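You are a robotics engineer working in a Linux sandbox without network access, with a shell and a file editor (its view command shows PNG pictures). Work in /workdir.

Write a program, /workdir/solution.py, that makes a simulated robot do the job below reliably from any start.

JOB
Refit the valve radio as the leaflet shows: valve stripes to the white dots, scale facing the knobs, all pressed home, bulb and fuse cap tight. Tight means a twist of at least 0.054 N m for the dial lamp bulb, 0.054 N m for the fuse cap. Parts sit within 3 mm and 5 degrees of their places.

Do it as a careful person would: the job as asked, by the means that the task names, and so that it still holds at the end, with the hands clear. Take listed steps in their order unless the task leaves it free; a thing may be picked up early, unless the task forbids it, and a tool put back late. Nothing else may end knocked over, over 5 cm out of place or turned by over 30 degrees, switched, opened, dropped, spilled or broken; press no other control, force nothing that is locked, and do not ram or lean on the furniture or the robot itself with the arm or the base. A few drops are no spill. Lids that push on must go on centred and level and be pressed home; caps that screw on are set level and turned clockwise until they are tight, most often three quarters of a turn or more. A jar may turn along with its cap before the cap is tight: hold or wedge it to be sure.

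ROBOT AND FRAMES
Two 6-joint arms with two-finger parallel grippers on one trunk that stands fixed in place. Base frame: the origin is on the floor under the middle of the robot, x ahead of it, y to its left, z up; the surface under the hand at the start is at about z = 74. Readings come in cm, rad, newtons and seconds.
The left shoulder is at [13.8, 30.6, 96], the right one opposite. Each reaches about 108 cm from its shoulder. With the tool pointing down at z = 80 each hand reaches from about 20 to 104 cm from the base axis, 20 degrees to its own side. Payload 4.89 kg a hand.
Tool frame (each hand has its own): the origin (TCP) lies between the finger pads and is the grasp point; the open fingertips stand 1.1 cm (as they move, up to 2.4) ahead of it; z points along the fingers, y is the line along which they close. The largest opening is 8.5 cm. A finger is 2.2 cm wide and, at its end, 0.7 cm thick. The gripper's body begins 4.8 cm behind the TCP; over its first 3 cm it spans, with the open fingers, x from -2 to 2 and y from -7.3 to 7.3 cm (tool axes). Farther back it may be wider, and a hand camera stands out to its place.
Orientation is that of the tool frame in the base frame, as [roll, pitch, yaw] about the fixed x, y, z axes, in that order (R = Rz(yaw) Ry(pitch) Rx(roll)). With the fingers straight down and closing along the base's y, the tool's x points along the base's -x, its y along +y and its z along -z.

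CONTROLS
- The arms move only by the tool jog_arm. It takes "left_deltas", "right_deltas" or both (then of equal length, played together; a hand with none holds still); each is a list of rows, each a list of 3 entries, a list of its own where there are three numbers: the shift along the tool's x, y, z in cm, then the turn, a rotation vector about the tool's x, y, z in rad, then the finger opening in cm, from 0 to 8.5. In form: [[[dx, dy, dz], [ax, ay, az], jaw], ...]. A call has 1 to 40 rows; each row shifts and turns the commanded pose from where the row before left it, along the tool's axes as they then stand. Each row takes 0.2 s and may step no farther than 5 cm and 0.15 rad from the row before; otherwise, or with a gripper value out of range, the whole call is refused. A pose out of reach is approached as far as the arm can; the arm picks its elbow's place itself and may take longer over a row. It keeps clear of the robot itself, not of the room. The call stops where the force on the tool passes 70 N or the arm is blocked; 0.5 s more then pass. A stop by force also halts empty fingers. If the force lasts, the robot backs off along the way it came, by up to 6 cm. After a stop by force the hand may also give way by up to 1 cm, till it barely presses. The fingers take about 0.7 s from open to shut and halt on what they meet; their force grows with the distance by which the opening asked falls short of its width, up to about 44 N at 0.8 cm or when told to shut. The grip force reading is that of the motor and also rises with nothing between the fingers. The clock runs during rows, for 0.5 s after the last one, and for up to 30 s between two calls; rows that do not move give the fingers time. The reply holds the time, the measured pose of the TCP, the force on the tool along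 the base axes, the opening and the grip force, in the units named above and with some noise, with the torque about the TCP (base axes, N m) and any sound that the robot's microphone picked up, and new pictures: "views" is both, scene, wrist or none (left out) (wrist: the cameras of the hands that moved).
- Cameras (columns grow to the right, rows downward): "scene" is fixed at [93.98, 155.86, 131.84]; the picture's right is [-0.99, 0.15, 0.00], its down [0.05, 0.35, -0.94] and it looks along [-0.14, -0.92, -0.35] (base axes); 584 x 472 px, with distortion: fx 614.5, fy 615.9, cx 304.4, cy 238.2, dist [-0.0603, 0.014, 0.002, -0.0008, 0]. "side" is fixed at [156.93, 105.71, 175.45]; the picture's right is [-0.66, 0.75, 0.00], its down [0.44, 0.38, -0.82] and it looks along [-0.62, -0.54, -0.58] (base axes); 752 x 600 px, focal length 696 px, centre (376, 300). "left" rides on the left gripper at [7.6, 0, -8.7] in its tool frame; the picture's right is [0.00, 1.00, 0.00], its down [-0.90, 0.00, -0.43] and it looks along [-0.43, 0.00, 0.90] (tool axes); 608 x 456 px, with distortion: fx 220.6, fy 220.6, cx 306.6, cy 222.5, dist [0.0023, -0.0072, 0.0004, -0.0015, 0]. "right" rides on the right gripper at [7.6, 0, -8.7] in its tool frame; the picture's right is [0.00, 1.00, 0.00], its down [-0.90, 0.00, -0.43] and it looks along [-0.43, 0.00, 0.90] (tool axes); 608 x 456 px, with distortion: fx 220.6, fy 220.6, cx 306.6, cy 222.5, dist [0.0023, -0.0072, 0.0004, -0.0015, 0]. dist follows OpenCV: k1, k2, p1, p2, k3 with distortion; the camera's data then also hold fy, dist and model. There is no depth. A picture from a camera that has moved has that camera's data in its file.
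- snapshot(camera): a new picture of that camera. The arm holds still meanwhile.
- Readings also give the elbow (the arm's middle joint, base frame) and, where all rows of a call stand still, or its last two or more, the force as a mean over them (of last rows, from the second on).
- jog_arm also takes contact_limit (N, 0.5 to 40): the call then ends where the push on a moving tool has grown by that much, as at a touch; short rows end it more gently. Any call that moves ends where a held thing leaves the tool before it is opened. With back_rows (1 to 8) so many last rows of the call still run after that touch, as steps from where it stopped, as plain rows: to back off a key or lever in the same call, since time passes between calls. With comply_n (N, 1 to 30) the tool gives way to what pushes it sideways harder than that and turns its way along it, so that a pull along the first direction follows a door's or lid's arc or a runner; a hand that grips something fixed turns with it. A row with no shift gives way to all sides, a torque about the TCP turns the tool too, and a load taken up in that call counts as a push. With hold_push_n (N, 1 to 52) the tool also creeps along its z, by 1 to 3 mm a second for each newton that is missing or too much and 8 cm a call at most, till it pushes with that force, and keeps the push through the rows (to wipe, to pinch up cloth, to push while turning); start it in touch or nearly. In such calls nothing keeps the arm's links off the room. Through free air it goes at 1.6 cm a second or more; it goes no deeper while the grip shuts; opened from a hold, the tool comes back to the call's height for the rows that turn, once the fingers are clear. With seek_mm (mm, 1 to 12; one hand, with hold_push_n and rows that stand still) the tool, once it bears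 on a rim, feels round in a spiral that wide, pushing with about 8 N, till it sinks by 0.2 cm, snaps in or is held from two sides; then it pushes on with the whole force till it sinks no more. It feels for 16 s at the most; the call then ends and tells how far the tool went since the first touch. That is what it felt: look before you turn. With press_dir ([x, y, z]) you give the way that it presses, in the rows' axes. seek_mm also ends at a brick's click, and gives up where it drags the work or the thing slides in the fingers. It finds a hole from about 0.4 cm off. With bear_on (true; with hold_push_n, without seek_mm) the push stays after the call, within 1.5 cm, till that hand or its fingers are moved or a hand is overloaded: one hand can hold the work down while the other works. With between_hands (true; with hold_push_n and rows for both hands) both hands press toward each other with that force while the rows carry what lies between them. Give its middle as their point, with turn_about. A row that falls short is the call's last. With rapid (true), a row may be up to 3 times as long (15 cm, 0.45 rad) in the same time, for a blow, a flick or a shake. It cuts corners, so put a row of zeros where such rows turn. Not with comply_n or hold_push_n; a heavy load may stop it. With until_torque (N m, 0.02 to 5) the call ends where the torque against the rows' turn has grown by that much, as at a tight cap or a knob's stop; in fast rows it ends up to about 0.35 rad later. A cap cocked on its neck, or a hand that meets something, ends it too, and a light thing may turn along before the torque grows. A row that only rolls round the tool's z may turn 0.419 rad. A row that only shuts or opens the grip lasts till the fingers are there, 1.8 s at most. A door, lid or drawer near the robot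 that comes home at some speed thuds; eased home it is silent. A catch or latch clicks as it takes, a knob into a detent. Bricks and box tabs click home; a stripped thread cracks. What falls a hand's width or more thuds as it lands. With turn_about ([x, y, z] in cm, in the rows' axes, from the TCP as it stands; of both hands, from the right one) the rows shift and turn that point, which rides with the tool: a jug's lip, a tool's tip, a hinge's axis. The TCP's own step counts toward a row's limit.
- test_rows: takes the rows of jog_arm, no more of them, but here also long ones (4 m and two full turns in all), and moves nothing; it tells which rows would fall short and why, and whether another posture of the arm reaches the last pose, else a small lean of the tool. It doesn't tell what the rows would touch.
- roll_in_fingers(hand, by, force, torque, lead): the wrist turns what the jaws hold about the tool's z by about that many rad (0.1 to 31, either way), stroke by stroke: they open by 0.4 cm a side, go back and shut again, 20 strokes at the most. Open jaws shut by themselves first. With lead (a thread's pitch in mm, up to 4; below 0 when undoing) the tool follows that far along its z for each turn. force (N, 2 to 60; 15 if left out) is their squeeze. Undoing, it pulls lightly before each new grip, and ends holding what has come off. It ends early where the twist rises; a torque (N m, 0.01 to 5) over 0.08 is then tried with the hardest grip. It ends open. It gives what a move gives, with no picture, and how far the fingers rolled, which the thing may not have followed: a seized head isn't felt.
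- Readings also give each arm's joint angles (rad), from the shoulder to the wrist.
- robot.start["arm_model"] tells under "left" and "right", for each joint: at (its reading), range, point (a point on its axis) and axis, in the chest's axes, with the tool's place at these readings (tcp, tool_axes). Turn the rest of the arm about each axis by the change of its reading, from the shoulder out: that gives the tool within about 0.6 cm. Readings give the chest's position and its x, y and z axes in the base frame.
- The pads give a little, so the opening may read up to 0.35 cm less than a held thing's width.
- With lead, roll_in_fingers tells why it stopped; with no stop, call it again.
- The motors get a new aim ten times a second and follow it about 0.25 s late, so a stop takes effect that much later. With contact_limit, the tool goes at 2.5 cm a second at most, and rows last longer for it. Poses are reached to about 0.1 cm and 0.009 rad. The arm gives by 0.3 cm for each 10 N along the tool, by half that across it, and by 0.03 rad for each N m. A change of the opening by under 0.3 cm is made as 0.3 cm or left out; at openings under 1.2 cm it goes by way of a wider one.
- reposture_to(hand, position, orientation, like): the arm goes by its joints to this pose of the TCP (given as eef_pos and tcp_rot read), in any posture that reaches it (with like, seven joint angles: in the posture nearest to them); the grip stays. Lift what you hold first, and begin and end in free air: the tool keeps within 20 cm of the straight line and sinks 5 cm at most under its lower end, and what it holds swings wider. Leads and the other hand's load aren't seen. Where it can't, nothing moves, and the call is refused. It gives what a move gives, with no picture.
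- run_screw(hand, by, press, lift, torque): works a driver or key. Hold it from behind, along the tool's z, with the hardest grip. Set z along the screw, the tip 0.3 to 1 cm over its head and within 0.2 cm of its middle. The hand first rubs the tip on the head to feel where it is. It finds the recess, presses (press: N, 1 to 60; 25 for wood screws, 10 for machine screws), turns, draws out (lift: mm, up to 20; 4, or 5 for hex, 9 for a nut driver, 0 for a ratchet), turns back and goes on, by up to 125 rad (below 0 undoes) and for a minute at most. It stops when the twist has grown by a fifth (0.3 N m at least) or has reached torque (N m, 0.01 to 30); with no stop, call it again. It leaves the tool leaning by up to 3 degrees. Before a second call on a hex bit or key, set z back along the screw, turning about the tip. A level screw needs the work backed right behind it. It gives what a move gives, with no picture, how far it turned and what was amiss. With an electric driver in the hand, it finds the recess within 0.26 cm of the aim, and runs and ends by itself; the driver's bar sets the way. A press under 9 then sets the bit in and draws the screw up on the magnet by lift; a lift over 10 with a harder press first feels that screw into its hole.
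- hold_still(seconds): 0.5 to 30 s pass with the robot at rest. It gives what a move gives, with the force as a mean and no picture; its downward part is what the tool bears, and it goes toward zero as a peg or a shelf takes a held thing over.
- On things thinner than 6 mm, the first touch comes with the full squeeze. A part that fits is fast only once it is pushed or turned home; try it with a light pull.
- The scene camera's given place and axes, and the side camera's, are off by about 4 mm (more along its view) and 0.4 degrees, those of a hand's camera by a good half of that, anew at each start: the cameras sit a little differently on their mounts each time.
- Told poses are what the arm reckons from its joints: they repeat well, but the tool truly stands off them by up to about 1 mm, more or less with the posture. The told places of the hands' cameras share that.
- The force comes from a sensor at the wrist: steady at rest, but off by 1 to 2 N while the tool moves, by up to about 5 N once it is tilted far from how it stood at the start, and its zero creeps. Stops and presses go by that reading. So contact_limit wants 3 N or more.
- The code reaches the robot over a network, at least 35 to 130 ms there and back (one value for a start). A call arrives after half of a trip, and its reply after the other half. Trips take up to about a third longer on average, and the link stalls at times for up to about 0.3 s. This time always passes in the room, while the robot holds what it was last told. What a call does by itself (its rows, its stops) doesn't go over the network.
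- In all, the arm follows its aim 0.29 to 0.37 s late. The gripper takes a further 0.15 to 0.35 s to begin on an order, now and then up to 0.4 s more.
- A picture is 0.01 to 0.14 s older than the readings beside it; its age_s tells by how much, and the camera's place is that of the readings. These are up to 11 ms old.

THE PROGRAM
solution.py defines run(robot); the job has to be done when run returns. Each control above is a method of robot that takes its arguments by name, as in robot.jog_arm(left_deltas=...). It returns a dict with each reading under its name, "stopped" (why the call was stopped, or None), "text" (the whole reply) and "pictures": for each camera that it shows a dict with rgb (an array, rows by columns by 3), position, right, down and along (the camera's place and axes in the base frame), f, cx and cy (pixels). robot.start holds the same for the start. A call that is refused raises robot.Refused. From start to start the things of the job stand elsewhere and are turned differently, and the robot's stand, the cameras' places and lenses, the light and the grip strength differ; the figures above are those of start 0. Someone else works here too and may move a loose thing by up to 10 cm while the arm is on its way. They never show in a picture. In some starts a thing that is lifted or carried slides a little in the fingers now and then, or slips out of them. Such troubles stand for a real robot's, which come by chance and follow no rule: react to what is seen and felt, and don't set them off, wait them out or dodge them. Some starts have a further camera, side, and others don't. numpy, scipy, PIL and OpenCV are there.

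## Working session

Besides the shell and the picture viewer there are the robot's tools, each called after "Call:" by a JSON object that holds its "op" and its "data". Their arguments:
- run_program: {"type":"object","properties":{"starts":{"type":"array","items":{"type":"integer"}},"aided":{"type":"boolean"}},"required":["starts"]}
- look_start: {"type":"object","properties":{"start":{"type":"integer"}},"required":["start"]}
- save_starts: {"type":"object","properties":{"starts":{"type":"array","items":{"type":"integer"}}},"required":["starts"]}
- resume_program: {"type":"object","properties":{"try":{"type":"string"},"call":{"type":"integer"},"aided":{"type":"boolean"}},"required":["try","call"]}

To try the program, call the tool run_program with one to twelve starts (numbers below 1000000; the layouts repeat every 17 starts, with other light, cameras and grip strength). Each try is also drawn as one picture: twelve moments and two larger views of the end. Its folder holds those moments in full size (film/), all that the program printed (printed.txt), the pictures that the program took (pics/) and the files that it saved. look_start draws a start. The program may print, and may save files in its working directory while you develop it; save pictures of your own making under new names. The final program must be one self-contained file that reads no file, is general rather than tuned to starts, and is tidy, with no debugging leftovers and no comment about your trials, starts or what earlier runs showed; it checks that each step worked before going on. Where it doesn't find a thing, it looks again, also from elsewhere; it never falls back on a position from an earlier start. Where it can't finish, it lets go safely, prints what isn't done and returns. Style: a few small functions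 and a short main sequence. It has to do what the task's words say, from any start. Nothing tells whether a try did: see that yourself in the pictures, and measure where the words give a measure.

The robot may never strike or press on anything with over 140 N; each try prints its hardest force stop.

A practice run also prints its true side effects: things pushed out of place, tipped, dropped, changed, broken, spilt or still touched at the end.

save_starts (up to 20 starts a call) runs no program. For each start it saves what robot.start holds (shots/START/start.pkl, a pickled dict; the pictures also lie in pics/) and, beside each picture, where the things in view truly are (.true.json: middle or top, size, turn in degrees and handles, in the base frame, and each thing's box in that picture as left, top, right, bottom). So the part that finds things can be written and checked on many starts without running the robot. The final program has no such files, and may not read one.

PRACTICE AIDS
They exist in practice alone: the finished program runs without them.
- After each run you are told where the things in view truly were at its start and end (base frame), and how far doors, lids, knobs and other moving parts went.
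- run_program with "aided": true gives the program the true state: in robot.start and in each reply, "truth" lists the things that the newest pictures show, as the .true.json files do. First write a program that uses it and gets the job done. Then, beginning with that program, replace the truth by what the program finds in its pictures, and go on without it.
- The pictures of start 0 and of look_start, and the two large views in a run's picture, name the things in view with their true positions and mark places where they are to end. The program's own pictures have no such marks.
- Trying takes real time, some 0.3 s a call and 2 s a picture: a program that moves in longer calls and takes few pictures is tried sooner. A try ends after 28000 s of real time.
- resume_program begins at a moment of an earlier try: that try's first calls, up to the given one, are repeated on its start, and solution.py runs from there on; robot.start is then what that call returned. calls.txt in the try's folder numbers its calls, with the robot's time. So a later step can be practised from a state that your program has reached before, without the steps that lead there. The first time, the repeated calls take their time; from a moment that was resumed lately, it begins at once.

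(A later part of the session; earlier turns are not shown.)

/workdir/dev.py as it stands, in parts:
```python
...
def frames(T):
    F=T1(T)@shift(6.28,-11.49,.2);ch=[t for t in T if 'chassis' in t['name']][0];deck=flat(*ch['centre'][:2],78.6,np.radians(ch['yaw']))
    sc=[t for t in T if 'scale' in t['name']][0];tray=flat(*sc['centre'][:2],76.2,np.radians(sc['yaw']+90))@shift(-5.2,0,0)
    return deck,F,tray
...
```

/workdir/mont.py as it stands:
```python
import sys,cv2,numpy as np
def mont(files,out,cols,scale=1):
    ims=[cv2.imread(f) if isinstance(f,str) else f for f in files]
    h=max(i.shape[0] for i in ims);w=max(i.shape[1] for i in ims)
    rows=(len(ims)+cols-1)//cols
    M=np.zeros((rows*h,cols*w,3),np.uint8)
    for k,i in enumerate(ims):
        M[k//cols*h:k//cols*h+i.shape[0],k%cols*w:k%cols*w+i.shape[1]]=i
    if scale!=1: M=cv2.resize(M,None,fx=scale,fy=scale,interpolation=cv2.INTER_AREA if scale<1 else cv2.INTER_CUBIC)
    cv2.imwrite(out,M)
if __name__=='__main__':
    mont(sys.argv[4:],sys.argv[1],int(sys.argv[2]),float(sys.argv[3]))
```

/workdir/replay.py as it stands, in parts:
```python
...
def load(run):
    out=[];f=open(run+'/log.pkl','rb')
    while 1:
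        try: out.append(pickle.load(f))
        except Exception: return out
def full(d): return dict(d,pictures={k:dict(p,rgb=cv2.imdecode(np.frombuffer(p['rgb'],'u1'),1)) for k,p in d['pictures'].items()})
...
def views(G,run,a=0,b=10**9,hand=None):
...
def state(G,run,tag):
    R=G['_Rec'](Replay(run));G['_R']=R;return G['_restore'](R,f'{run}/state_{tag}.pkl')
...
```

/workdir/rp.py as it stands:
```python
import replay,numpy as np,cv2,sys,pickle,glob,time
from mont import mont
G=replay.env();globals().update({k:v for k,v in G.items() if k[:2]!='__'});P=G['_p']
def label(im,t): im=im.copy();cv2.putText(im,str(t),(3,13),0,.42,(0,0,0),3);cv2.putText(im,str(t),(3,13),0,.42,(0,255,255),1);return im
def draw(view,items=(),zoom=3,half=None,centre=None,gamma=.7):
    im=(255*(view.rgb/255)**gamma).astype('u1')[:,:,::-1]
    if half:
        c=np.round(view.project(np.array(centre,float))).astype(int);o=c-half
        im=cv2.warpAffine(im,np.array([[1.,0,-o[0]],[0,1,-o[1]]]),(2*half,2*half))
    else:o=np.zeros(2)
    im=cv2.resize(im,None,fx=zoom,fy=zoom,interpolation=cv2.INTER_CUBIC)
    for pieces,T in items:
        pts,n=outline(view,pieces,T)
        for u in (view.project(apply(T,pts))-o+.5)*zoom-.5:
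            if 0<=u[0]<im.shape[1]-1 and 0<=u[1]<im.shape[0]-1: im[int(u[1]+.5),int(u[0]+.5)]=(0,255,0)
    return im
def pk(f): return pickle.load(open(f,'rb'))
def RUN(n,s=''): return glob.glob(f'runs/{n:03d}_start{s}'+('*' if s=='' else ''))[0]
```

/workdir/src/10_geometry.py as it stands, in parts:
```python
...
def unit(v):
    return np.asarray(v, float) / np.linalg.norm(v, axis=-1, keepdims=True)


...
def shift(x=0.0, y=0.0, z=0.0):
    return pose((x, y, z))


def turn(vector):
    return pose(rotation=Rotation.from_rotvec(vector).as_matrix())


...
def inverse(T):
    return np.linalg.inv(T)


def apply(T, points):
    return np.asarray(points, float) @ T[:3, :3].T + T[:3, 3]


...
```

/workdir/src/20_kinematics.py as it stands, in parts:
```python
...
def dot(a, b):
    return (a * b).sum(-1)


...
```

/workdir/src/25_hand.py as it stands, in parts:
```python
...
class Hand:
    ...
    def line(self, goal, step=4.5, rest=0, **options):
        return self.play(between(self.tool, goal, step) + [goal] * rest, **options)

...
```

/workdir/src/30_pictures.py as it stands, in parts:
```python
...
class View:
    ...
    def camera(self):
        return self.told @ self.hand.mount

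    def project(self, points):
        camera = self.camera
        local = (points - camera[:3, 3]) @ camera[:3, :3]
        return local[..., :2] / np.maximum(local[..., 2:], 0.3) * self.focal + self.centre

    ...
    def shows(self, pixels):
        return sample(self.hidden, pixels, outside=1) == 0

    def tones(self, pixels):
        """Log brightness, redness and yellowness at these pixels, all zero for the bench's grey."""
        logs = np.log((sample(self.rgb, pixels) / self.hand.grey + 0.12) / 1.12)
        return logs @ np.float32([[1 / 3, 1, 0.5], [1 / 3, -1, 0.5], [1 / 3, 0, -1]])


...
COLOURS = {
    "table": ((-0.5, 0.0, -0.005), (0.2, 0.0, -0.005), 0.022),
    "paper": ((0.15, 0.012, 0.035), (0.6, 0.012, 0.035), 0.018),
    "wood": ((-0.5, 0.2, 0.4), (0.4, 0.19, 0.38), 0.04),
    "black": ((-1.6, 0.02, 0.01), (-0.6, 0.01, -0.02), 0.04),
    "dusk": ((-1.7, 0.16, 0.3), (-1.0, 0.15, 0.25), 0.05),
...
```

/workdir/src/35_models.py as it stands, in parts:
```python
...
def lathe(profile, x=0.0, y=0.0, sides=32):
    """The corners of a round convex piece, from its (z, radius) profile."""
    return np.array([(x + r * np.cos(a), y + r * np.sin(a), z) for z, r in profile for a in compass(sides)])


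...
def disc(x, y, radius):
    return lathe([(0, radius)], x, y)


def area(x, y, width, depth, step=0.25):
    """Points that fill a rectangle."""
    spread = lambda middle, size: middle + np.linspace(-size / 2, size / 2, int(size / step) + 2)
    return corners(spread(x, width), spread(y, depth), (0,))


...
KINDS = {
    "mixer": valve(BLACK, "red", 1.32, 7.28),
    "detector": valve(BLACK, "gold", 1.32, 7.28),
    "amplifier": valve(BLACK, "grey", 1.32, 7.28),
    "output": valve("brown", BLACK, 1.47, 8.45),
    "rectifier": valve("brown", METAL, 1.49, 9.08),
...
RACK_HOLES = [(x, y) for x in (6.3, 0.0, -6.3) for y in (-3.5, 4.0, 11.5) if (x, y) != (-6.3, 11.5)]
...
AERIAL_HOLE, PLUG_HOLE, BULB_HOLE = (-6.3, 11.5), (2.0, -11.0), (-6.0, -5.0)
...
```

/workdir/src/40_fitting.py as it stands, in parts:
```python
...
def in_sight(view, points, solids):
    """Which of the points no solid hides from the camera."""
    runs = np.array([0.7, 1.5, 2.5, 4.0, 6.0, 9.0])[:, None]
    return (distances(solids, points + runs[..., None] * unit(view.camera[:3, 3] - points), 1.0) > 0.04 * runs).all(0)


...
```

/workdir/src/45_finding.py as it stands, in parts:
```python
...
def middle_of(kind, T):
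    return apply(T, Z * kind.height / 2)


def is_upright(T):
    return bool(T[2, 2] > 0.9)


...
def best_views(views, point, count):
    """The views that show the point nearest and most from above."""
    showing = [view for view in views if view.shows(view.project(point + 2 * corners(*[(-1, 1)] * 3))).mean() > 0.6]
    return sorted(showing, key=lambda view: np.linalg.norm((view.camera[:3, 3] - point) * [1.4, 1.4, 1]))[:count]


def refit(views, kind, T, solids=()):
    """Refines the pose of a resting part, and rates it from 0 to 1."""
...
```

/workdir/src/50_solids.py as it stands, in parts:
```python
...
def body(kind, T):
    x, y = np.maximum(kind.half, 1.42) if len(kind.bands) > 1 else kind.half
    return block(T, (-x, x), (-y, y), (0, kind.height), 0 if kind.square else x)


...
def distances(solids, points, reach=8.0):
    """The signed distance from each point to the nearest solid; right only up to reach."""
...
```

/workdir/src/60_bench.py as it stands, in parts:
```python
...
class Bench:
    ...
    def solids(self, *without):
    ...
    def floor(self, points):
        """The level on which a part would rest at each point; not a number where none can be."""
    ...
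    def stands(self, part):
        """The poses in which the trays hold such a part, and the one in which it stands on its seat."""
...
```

```bash
cd /workdir && cat > ds.py <<'E'
"dataset of surveys and close looks, starts 17..33"
from rp import *
import os
KEY={'aerial':'aerial','scale':'scale','coil can':'coil','capacitor':'capac','detector':'detector','output':'output','rectifier':'rectifier','mixer':'mixer','amplifier':'amplifier','plug':'plug','fuse':'mains','screening can':'screening'}
def get(s):
    run=RUN(25 if s<26 else 26,s);b=replay.state(G,run,'end');V=replay.views(G,run,26,99,b.hand)
    sv=[v for n,v in V.items() if n<=41];cv=[v for n,v in V.items() if n>41]
    truth=replay.load(run)[0][3]['truth']
    return b,sv,cv,truth
def labels(s): return pk('v/labels2.pkl')[s]
if __name__=='__main__':
    out={}
    for s in range(17,34):
        b,sv,cv,truth=get(s);sc=pk(f'v/scene{s-17}.pkl');L=[];msg=[]
        for name,T in sc['parts']:
            k=KINDS[name];T2,r=refit(sv+cv if name!='aerial' else sv,k,T)
            if name in KEY:
                c=min((np.array(t['centre']) for t in truth if KEY[name] in t['name']),key=lambda c:np.linalg.norm(c-middle_of(k,T2)))
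                e=np.linalg.norm((c-middle_of(k,T2))[:2])
                if e>.25: msg.append(f'{name} off {e:.2f}')
            else: msg.append(f'{name} {middle_of(k,T2)} r{r:.2f} found {[p.middle for p in b.parts if p.name==name and p.T is not None]}')
            L.append((name,T2))
        used=set()
        for p in b.parts:
            if not any(p.name==n for n,_ in sc['parts']):
                for i,T in enumerate(b.stands(p)):
                    if (p.name,i) not in used: used.add((p.name,i));L.append((p.name,T));break
        out[s]=L
        bad=[p.name+('' if p.T is not None else '(none)') for p in b.parts if p.T is None or not any(n==p.name and np.linalg.norm(middle_of(p.kind,T)-p.middle)<.5 and T[:3,2]@p.T[:3,2]>.97 for n,T in L)]
        print(s,len(L),msg,'BAD',bad,'spare' in b.frames)
    pickle.dump(out,open('v/labels2.pkl','wb'))
E
python ds.py
```

```text
17 19 ['bulb [54.25 23.11 74.62] r0.50 found [array([54.29, 23.15, 74.62])]'] BAD [] True
18 19 ['amplifier off 0.34', 'bulb [61.67 38.46 74.62] r0.57 found [array([61.64, 38.44, 74.62])]'] BAD ['coil can', 'detector(none)', 'rectifier', 'mixer(none)', 'screening can(none)'] True
19 19 ['bulb [64.1   6.2  74.62] r0.59 found [array([64.7 ,  6.89, 74.62])]'] BAD ['coil can(none)', 'capacitor', 'bulb', 'rectifier(none)', 'fuse cap'] True
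20 19 ['bulb [54.3  -2.4  74.62] r0.36 found [array([46.78,  5.1 , 74.62])]'] BAD ['coil can', 'bulb', 'amplifier(none)'] True
21 19 ['bulb [56.53 39.4  74.62] r0.40 found [array([56.47, 39.36, 74.62])]'] BAD ['screening can(none)'] True
22 19 ['bulb [ 52.19 -36.79  74.62] r0.20 found [array([ 52.14, -36.82,  74.62])]'] BAD ['coil can', 'capacitor'] True
23 19 ['bulb [69.27  5.48 74.62] r0.21 found [array([69.07,  4.65, 74.62])]'] BAD ['aerial', 'bulb', 'rectifier'] True
24 19 ['bulb [45.73  2.69 74.62] r0.23 found [array([51.57,  2.13, 76.82])]'] BAD ['coil can(none)', 'capacitor', 'bulb', 'screening can(none)'] True
25 19 ['bulb [50.68 34.66 74.62] r0.68 found [array([47.25, -5.61, 76.82])]'] BAD ['aerial', 'bulb', 'screening can(none)', 'plug'] True
26 19 ['bulb [ 53.36 -39.71  74.62] r0.32 found [array([ 53.32, -39.73,  74.62])]'] BAD ['coil can'] True
27 19 ['bulb [65.92 43.18 74.62] r0.59 found [array([65.8 , 43.17, 74.62])]'] BAD ['coil can', 'screening can(none)'] True
28 19 ['bulb [72.05 -6.19 74.62] r0.52 found [array([72.09, -6.21, 74.62])]'] BAD ['detector', 'plug'] True
29 19 ['bulb [64.64 46.17 74.62] r0.44 found [array([64.66, 46.13, 74.62])]'] BAD ['rectifier', 'plug'] True
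30 19 ['bulb [53.71 32.95 74.62] r0.60 found [array([53.71, 32.92, 74.62])]'] BAD ['screening can(none)'] True
31 19 ['bulb [55.19 38.51 74.62] r0.57 found [array([55.08, 38.59, 74.62])]'] BAD ['aerial'] True
32 19 ['bulb [77.25 47.02 74.62] r0.15 found [array([40.89,  0.69, 74.62])]'] BAD ['aerial', 'bulb', 'plug'] True
33 19 ['bulb [51.08 37.52 74.62] r0.47 found [array([50.88, 37.57, 74.62])]'] BAD ['coil can', 'fuse cap'] True
```

```bash
cd /workdir && cat > a2.py <<'E'
from ds import *
import collections
S=collections.defaultdict(list);ims=[]
for s in range(17,34):
    b,sv,cv,truth=get(s);L=labels(s)
    for name,T in L:
        if name=='bulb': ims+=[label(draw(v,[(KINDS[name].pieces,T)],zoom=3,half=22,centre=middle_of(KINDS[name],T),gamma=1),s) for v in best_views(sv+cv,T[:3,3],2)]
mont(ims,'v/a.png',12)
E
python a2.py
```

```text
(no output)
```

View /workdir/v/a.png

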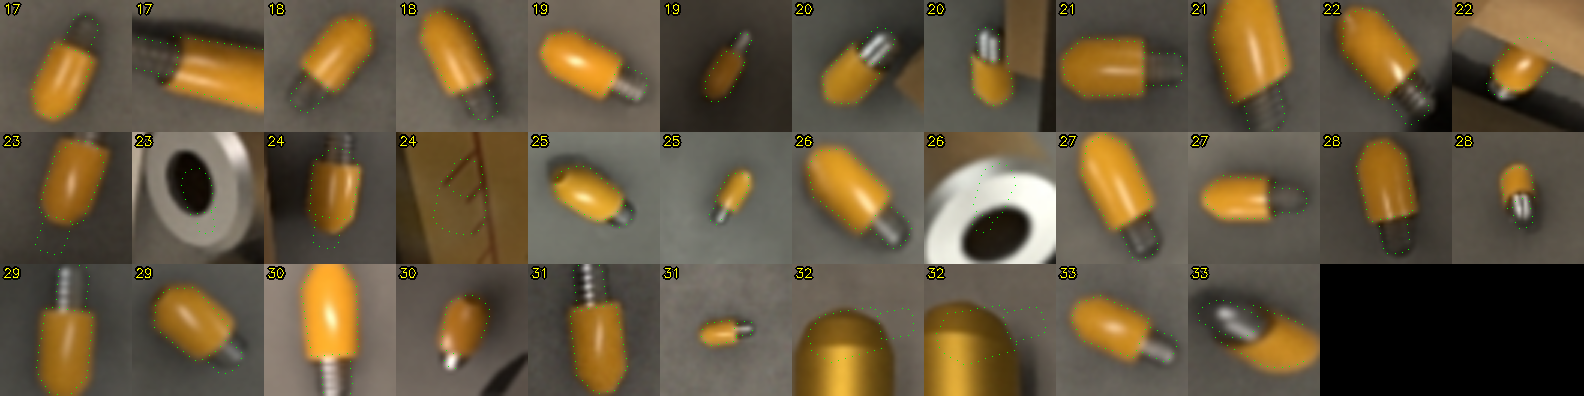

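```bash
cd /workdir && cat > a2.py <<'E'
from ds import *
import collections
LL=pk('v/labels2.pkl')
S=collections.defaultdict(list)
for s in range(17,34):
    b,sv,cv,truth=get(s);L=LL[s];k=KINDS['bulb']
    i=[n for n,_ in L].index('bulb')
    if s in(23,24):
        c=shift(*apply(L[i][1],Z*1.85));L[i]=('bulb',refit(best_views(cv,c[:3,3],1),k,c@turn(Z*np.pi)@inverse(c)@L[i][1])[0])
    if s==32: L[i]=('bulb',b.parts[5].T);cv2.imwrite('v/b.png',np.hstack([draw(v,[(k.pieces,L[i][1])],zoom=3,half=50,centre=L[i][1][:3,3],gamma=1) for v in best_views(sv+cv,L[i][1][:3,3],3)]))
    for p in b.parts: p.T=None
    for j,(name,T) in enumerate(L):
        kind=KINDS[name];sol=b.solids()+[body(KINDS[n],U) for i,(n,U) in enumerate(L) if i!=j]
        skins=[('top%d'%i,disc(0,0,r)+Z*(kind.height-.1),Z) for i,(m,r) in enumerate(kind.top)]
        for i,(m,low,high) in enumerate(kind.bands):
            nm=lathe([(0,1)]*4);skins.append(('b%d'%i,nm*(*kind.half,0)+Z*np.repeat(np.linspace(low+.4,high-.4,4),32)[:,None],nm))
        for v in best_views(sv,middle_of(kind,T),3)+best_views(cv,middle_of(kind,T),2):
            eye=apply(inverse(T),v.camera[:3,3])
            for tag,pts,nm in skins:
                W=apply(T,pts);px=v.project(W);f=dot(unit(eye-pts),nm);ok=(f>.45)&v.shows(px)&in_sight(v,W+.2*Z,sol)
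                if ok.any(): S[name,tag].append(np.c_[v.tones(px[ok]),f[ok],np.full(ok.sum(),is_upright(T)),np.full(ok.sum(),s)])
    for v in sv:
        pts=apply(b.frames['rack'],area(0,0,50,50,2))*(1,1,0)+74*Z;sol=b.solids()+[body(KINDS[n],U) for n,U in L]
        pts=pts[(b.floor(pts)==74)&(apply(inverse(b.frames['rack']),pts)[:,1]>-18.5)&(distances(sol,pts+1.5*Z)>.8)]
        px=v.project(pts);ok=v.shows(px)&in_sight(v,pts+.3*Z,sol)&(unit(v.camera[:3,3]-pts)[:,2]>.75)
        S['table','0'].append(np.c_[v.tones(px[ok]),np.ones(ok.sum()),np.zeros(ok.sum()),np.full(ok.sum(),s)])
        pts=apply(b.frames['rack'],area(0,0,16,28,1.3));pts=pts[np.min([np.linalg.norm(pts-apply(b.frames['rack'],(*h,0)),axis=1) for h in RACK_HOLES+[AERIAL_HOLE,PLUG_HOLE]],0)>1.8]
        px=v.project(pts);ok=v.shows(px)&in_sight(v,pts+.3*Z,sol)&(unit(v.camera[:3,3]-pts)[:,2]>.75)
        S['wood','0'].append(np.c_[v.tones(px[ok]),np.ones(ok.sum()),np.zeros(ok.sum()),np.full(ok.sum(),s)])
pickle.dump(LL,open('v/labels2.pkl','wb'));S={k:np.vstack(v) for k,v in S.items()};pickle.dump(S,open('v/tones.pkl','wb'))
E
python a2.py; cat > a3.py <<'E'
from rp import *
S=pk('v/tones.pkl');ims=[]
for key in sorted(S):
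    if key[1][:3]=='top' and key[0] in('mixer','detector','amplifier','output','plug','bulb'): continue
    d=S[key];d=d[np.random.permutation(len(d))[:2500]];im=np.full((200,300,3),255,'u1')
    R=1.2 if np.percentile(abs(d[:,1:3]),80)>.35 else .4
    for o in(0,150):
        cv2.line(im,(o,100),(o+149,100),(200,200,200));cv2.line(im,(o+100,0),(o+100,199),(200,200,200));cv2.line(im,(o,0),(o,199),(0,0,0))
        for t in d:
            x,y=int(o+100+t[0]*48),int(100-t[1+o//150]/R*100)
            if o<=x<o+150 and 0<=y<200: im[y,x]=(0,0,255) if t[4] else (120,0,0)
    kind=KINDS.get(key[0]);m=key[0] if not kind else (kind.top if key[1][0]=='t' else kind.bands)[int(key[1][-1])][0]
    for c in m.split():
        a,b,_=COLOURS[c]
        for o in(0,150): cv2.line(im,*[(int(o+100+t[0]*48),int(100-t[1+o//150]/R*100)) for t in(a,b)],(0,200,0),1)
    cv2.putText(im,f'{key[0]} {key[1]} R{R}',(3,190),0,.45,(0,0,0));cv2.line(im,(0,199),(299,199),(0,0,0));ims.append(im)
mont(ims+[cv2.resize(cv2.imread('v/b.png'),(300,100))],'v/a.png',6)
E
python a3.py
```

```text
(no output)
```

View /workdir/v/a.png

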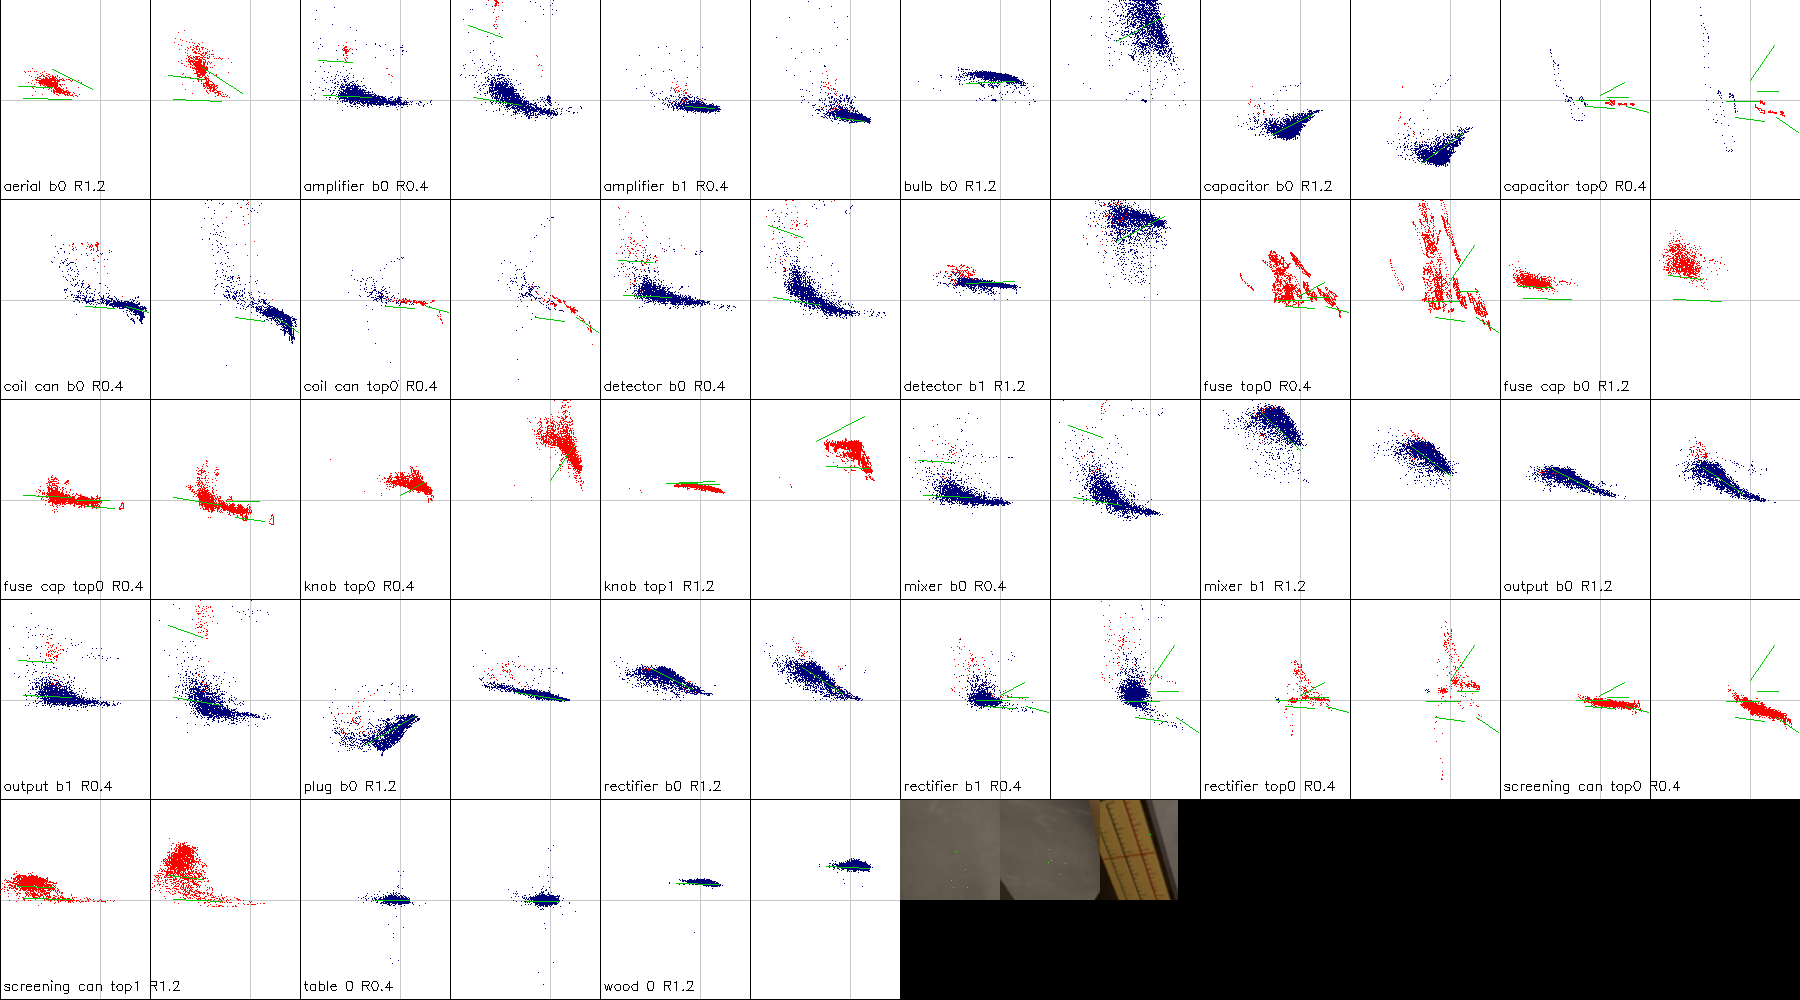

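```bash
cd /workdir && cat > a3.py <<'E'
from rp import *
S=pk('v/tones.pkl')
def q(keys,up=None):
    d=np.vstack([S[k] for k in keys]);d=d if up is None else d[d[:,4]==up]
    e=np.percentile(d[:,0],[2,15,40,60,85,98]);out=[]
    for a,b in zip(e,e[1:]):
        x=d[(d[:,0]>=a)&(d[:,0]<=b)];m=np.median(x[:,:3],0);s=1.48*np.median(abs(x[:,1:3]-m[1:]),0)
        out.append('%.2f:%.2f,%.2f(%.0f,%.0f)'%(*m,*(100*s)))
    print(keys[0][0][:6],keys[0][1],up,'%.1f..%.1f'%(e[0],e[-1]),*out)
blk=[('mixer','b0'),('detector','b0'),('amplifier','b0'),('output','b1')]
q(blk,0);q(blk,1);q([('fuse cap','b0')]);q([('fuse cap','top0')]);q([('screening can','top1')]);q([('screening can','top0')]);q([('aerial','b0')])
q([('output','b0'),('rectifier','b0')],0);q([('output','b0'),('rectifier','b0')],1)
for k in ('amplifier','mixer','detector','rectifier'): q([(k,'b1')],0);q([(k,'top0')],1)
for k in ('capacitor','plug','coil can'): q([(k,'b0')],0);q([(k,'b0')],1)
q([('bulb','b0')]);q([('knob','top0')]);q([('knob','top1')]);q([('table','0')]);q([('wood','0')])
from ds import get
b,sv,cv,t=get(32);mont([draw(v,zoom=1,gamma=1)[:300] for v in sv[:6]],'v/a.png',3)
E
python a3.py
```

```text
mixer b0 0 -1.4..0.1 -1.17:0.03,0.05(3,4) -0.98:0.03,0.03(2,3) -0.80:0.02,0.00(2,3) -0.58:0.00,-0.02(1,2) -0.18:-0.01,-0.04(1,1)
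mixer b0 1 -1.6..-0.3 -1.48:0.20,0.45(5,14) -1.20:0.17,0.32(6,18) -1.10:0.18,0.35(3,7) -1.00:0.18,0.32(4,9) -0.83:0.18,0.30(4,8)
fuse c b0 None -1.7..-0.9 -1.63:0.24,0.47(5,14) -1.50:0.22,0.45(4,11) -1.38:0.21,0.43(3,9) -1.26:0.20,0.39(3,8) -1.12:0.19,0.38(4,11)
fuse c top0 None -1.1..-0.0 -1.01:0.02,0.01(2,2) -0.88:0.01,-0.01(1,2) -0.73:0.00,-0.02(1,1) -0.36:-0.01,-0.04(1,1) -0.15:-0.01,-0.05(1,1)
screen top1 None -1.9..-0.6 -1.69:0.21,0.41(6,10) -1.53:0.21,0.45(4,9) -1.41:0.21,0.49(5,14) -1.29:0.20,0.47(5,17) -1.04:0.11,0.20(11,21)
screen top0 None -0.2..0.8 -0.08:-0.01,-0.01(1,1) 0.05:-0.01,-0.02(0,1) 0.23:-0.01,-0.04(1,1) 0.41:-0.02,-0.05(1,1) 0.64:-0.02,-0.06(1,1)
aerial b0 None -1.4..-0.6 -1.20:0.23,0.47(3,8) -1.08:0.20,0.40(2,7) -1.02:0.19,0.38(3,8) -0.92:0.18,0.35(5,14) -0.75:0.10,0.15(3,6)
output b0 0 -1.3..0.1 -1.10:0.31,0.36(5,7) -0.87:0.32,0.35(4,6) -0.71:0.31,0.33(5,7) -0.52:0.25,0.22(6,9) -0.17:0.14,0.08(6,6)
output b0 1 -1.2..-0.2 -1.18:0.35,0.61(2,5) -1.05:0.34,0.58(2,5) -0.97:0.34,0.55(2,3) -0.91:0.32,0.53(2,3) -0.59:0.23,0.37(5,17)
amplif b1 0 -0.6..0.3 -0.33:-0.02,-0.05(1,2) -0.10:-0.03,-0.06(1,1) 0.04:-0.03,-0.07(1,1) 0.15:-0.03,-0.07(1,1) 0.26:-0.03,-0.07(1,1)
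amplif top0 1 0.1..0.3 0.10:-0.03,-0.06(0,1) 0.14:-0.03,-0.06(1,1) 0.17:-0.03,-0.07(1,1) 0.21:-0.04,-0.07(1,1) 0.29:-0.04,-0.08(0,1)
mixer b1 0 -1.1..-0.0 -0.85:0.97,0.61(10,8) -0.63:1.00,0.61(9,8) -0.46:0.98,0.57(10,9) -0.30:0.89,0.49(11,8) -0.14:0.78,0.41(9,6)
mixer top0 1 -0.8..0.1 -0.58:0.91,0.52(7,6) -0.43:1.03,0.64(5,5) -0.33:1.00,0.63(7,8) -0.23:0.93,0.56(9,8) -0.04:0.78,0.40(7,4)
detect b1 0 -0.9..0.3 -0.75:0.21,0.98(3,12) -0.55:0.21,0.98(2,11) -0.35:0.20,0.98(2,9) -0.13:0.19,0.96(1,7) 0.13:0.17,0.93(1,5)
detect top0 1 -0.6..0.3 -0.43:0.22,0.97(1,6) -0.31:0.22,0.98(2,6) -0.18:0.21,0.99(1,5) -0.01:0.19,0.97(1,4) 0.17:0.18,0.94(1,3)
rectif b1 0 -0.6..0.0 -0.50:0.01,0.03(2,3) -0.39:-0.00,0.02(1,3) -0.31:-0.00,0.02(1,3) -0.23:-0.00,0.03(1,2) -0.13:-0.00,0.02(1,2)
rectif top0 1 -0.2..0.6 -0.16:-0.00,0.03(1,1) -0.06:0.11,0.22(5,8) 0.11:0.02,0.08(2,2) 0.31:0.00,0.06(1,1) 0.52:0.00,0.06(0,1)
capaci b0 0 -0.8..0.2 -0.56:-0.34,-0.64(5,6) -0.36:-0.38,-0.69(5,5) -0.23:-0.38,-0.69(7,7) -0.11:-0.35,-0.67(7,8) 0.06:-0.24,-0.53(6,9)
capaci b0 1 -1.1..-0.5 -1.04:-0.02,-0.20(5,3) -0.92:-0.08,-0.29(3,4) -0.82:-0.15,-0.41(3,5) -0.68:-0.22,-0.55(8,5) -0.56:-0.27,-0.57(4,5)
plug b0 0 -1.2..0.3 -0.75:-0.47,0.12(7,4) -0.34:-0.49,0.08(10,2) -0.15:-0.43,0.07(8,2) 0.02:-0.32,0.04(7,2) 0.19:-0.24,0.01(4,1)
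plug b0 1 -1.3..-0.6 -1.22:-0.34,0.29(7,3) -1.09:-0.35,0.29(12,8) -0.92:-0.27,0.36(2,2) -0.85:-0.27,0.35(10,3) -0.74:-0.32,0.30(11,15)
coil c b0 0 -0.6..0.9 -0.23:0.01,0.02(3,6) 0.43:-0.02,-0.05(1,1) 0.64:-0.02,-0.06(1,1) 0.78:-0.03,-0.10(2,3) 0.85:-0.05,-0.13(1,2)
coil c b0 1 -0.6..0.5 -0.52:0.22,0.44(1,4) -0.20:0.21,0.44(1,1) -0.08:0.22,0.45(1,3) -0.05:0.22,0.45(1,3) 0.03:0.14,0.25(10,24)
bulb b0 None -0.7..0.4 -0.40:0.31,0.96(3,23) -0.20:0.30,1.01(3,27) -0.05:0.29,0.95(2,28) 0.10:0.27,0.91(2,20) 0.26:0.25,0.72(2,11)
knob top0 None -0.2..0.6 -0.02:0.07,0.26(1,3) 0.25:0.06,0.23(1,3) 0.37:0.06,0.21(1,3) 0.46:0.05,0.19(1,3) 0.56:0.04,0.15(1,2)
knob top1 None -0.5..0.4 -0.27:0.17,0.65(1,3) 0.00:0.16,0.63(1,5) 0.13:0.15,0.63(1,6) 0.21:0.13,0.53(2,13) 0.37:0.11,0.37(1,4)
table 0 None -0.4..0.1 -0.25:0.00,-0.00(1,1) -0.13:0.00,0.00(1,1) -0.06:-0.00,0.00(1,1) 0.01:-0.00,0.00(0,1) 0.08:-0.00,-0.00(0,1)
wood 0 None -0.2..0.4 -0.06:0.22,0.41(2,2) 0.09:0.21,0.42(2,3) 0.17:0.20,0.41(2,3) 0.25:0.18,0.40(1,2) 0.32:0.18,0.39(1,2)
```

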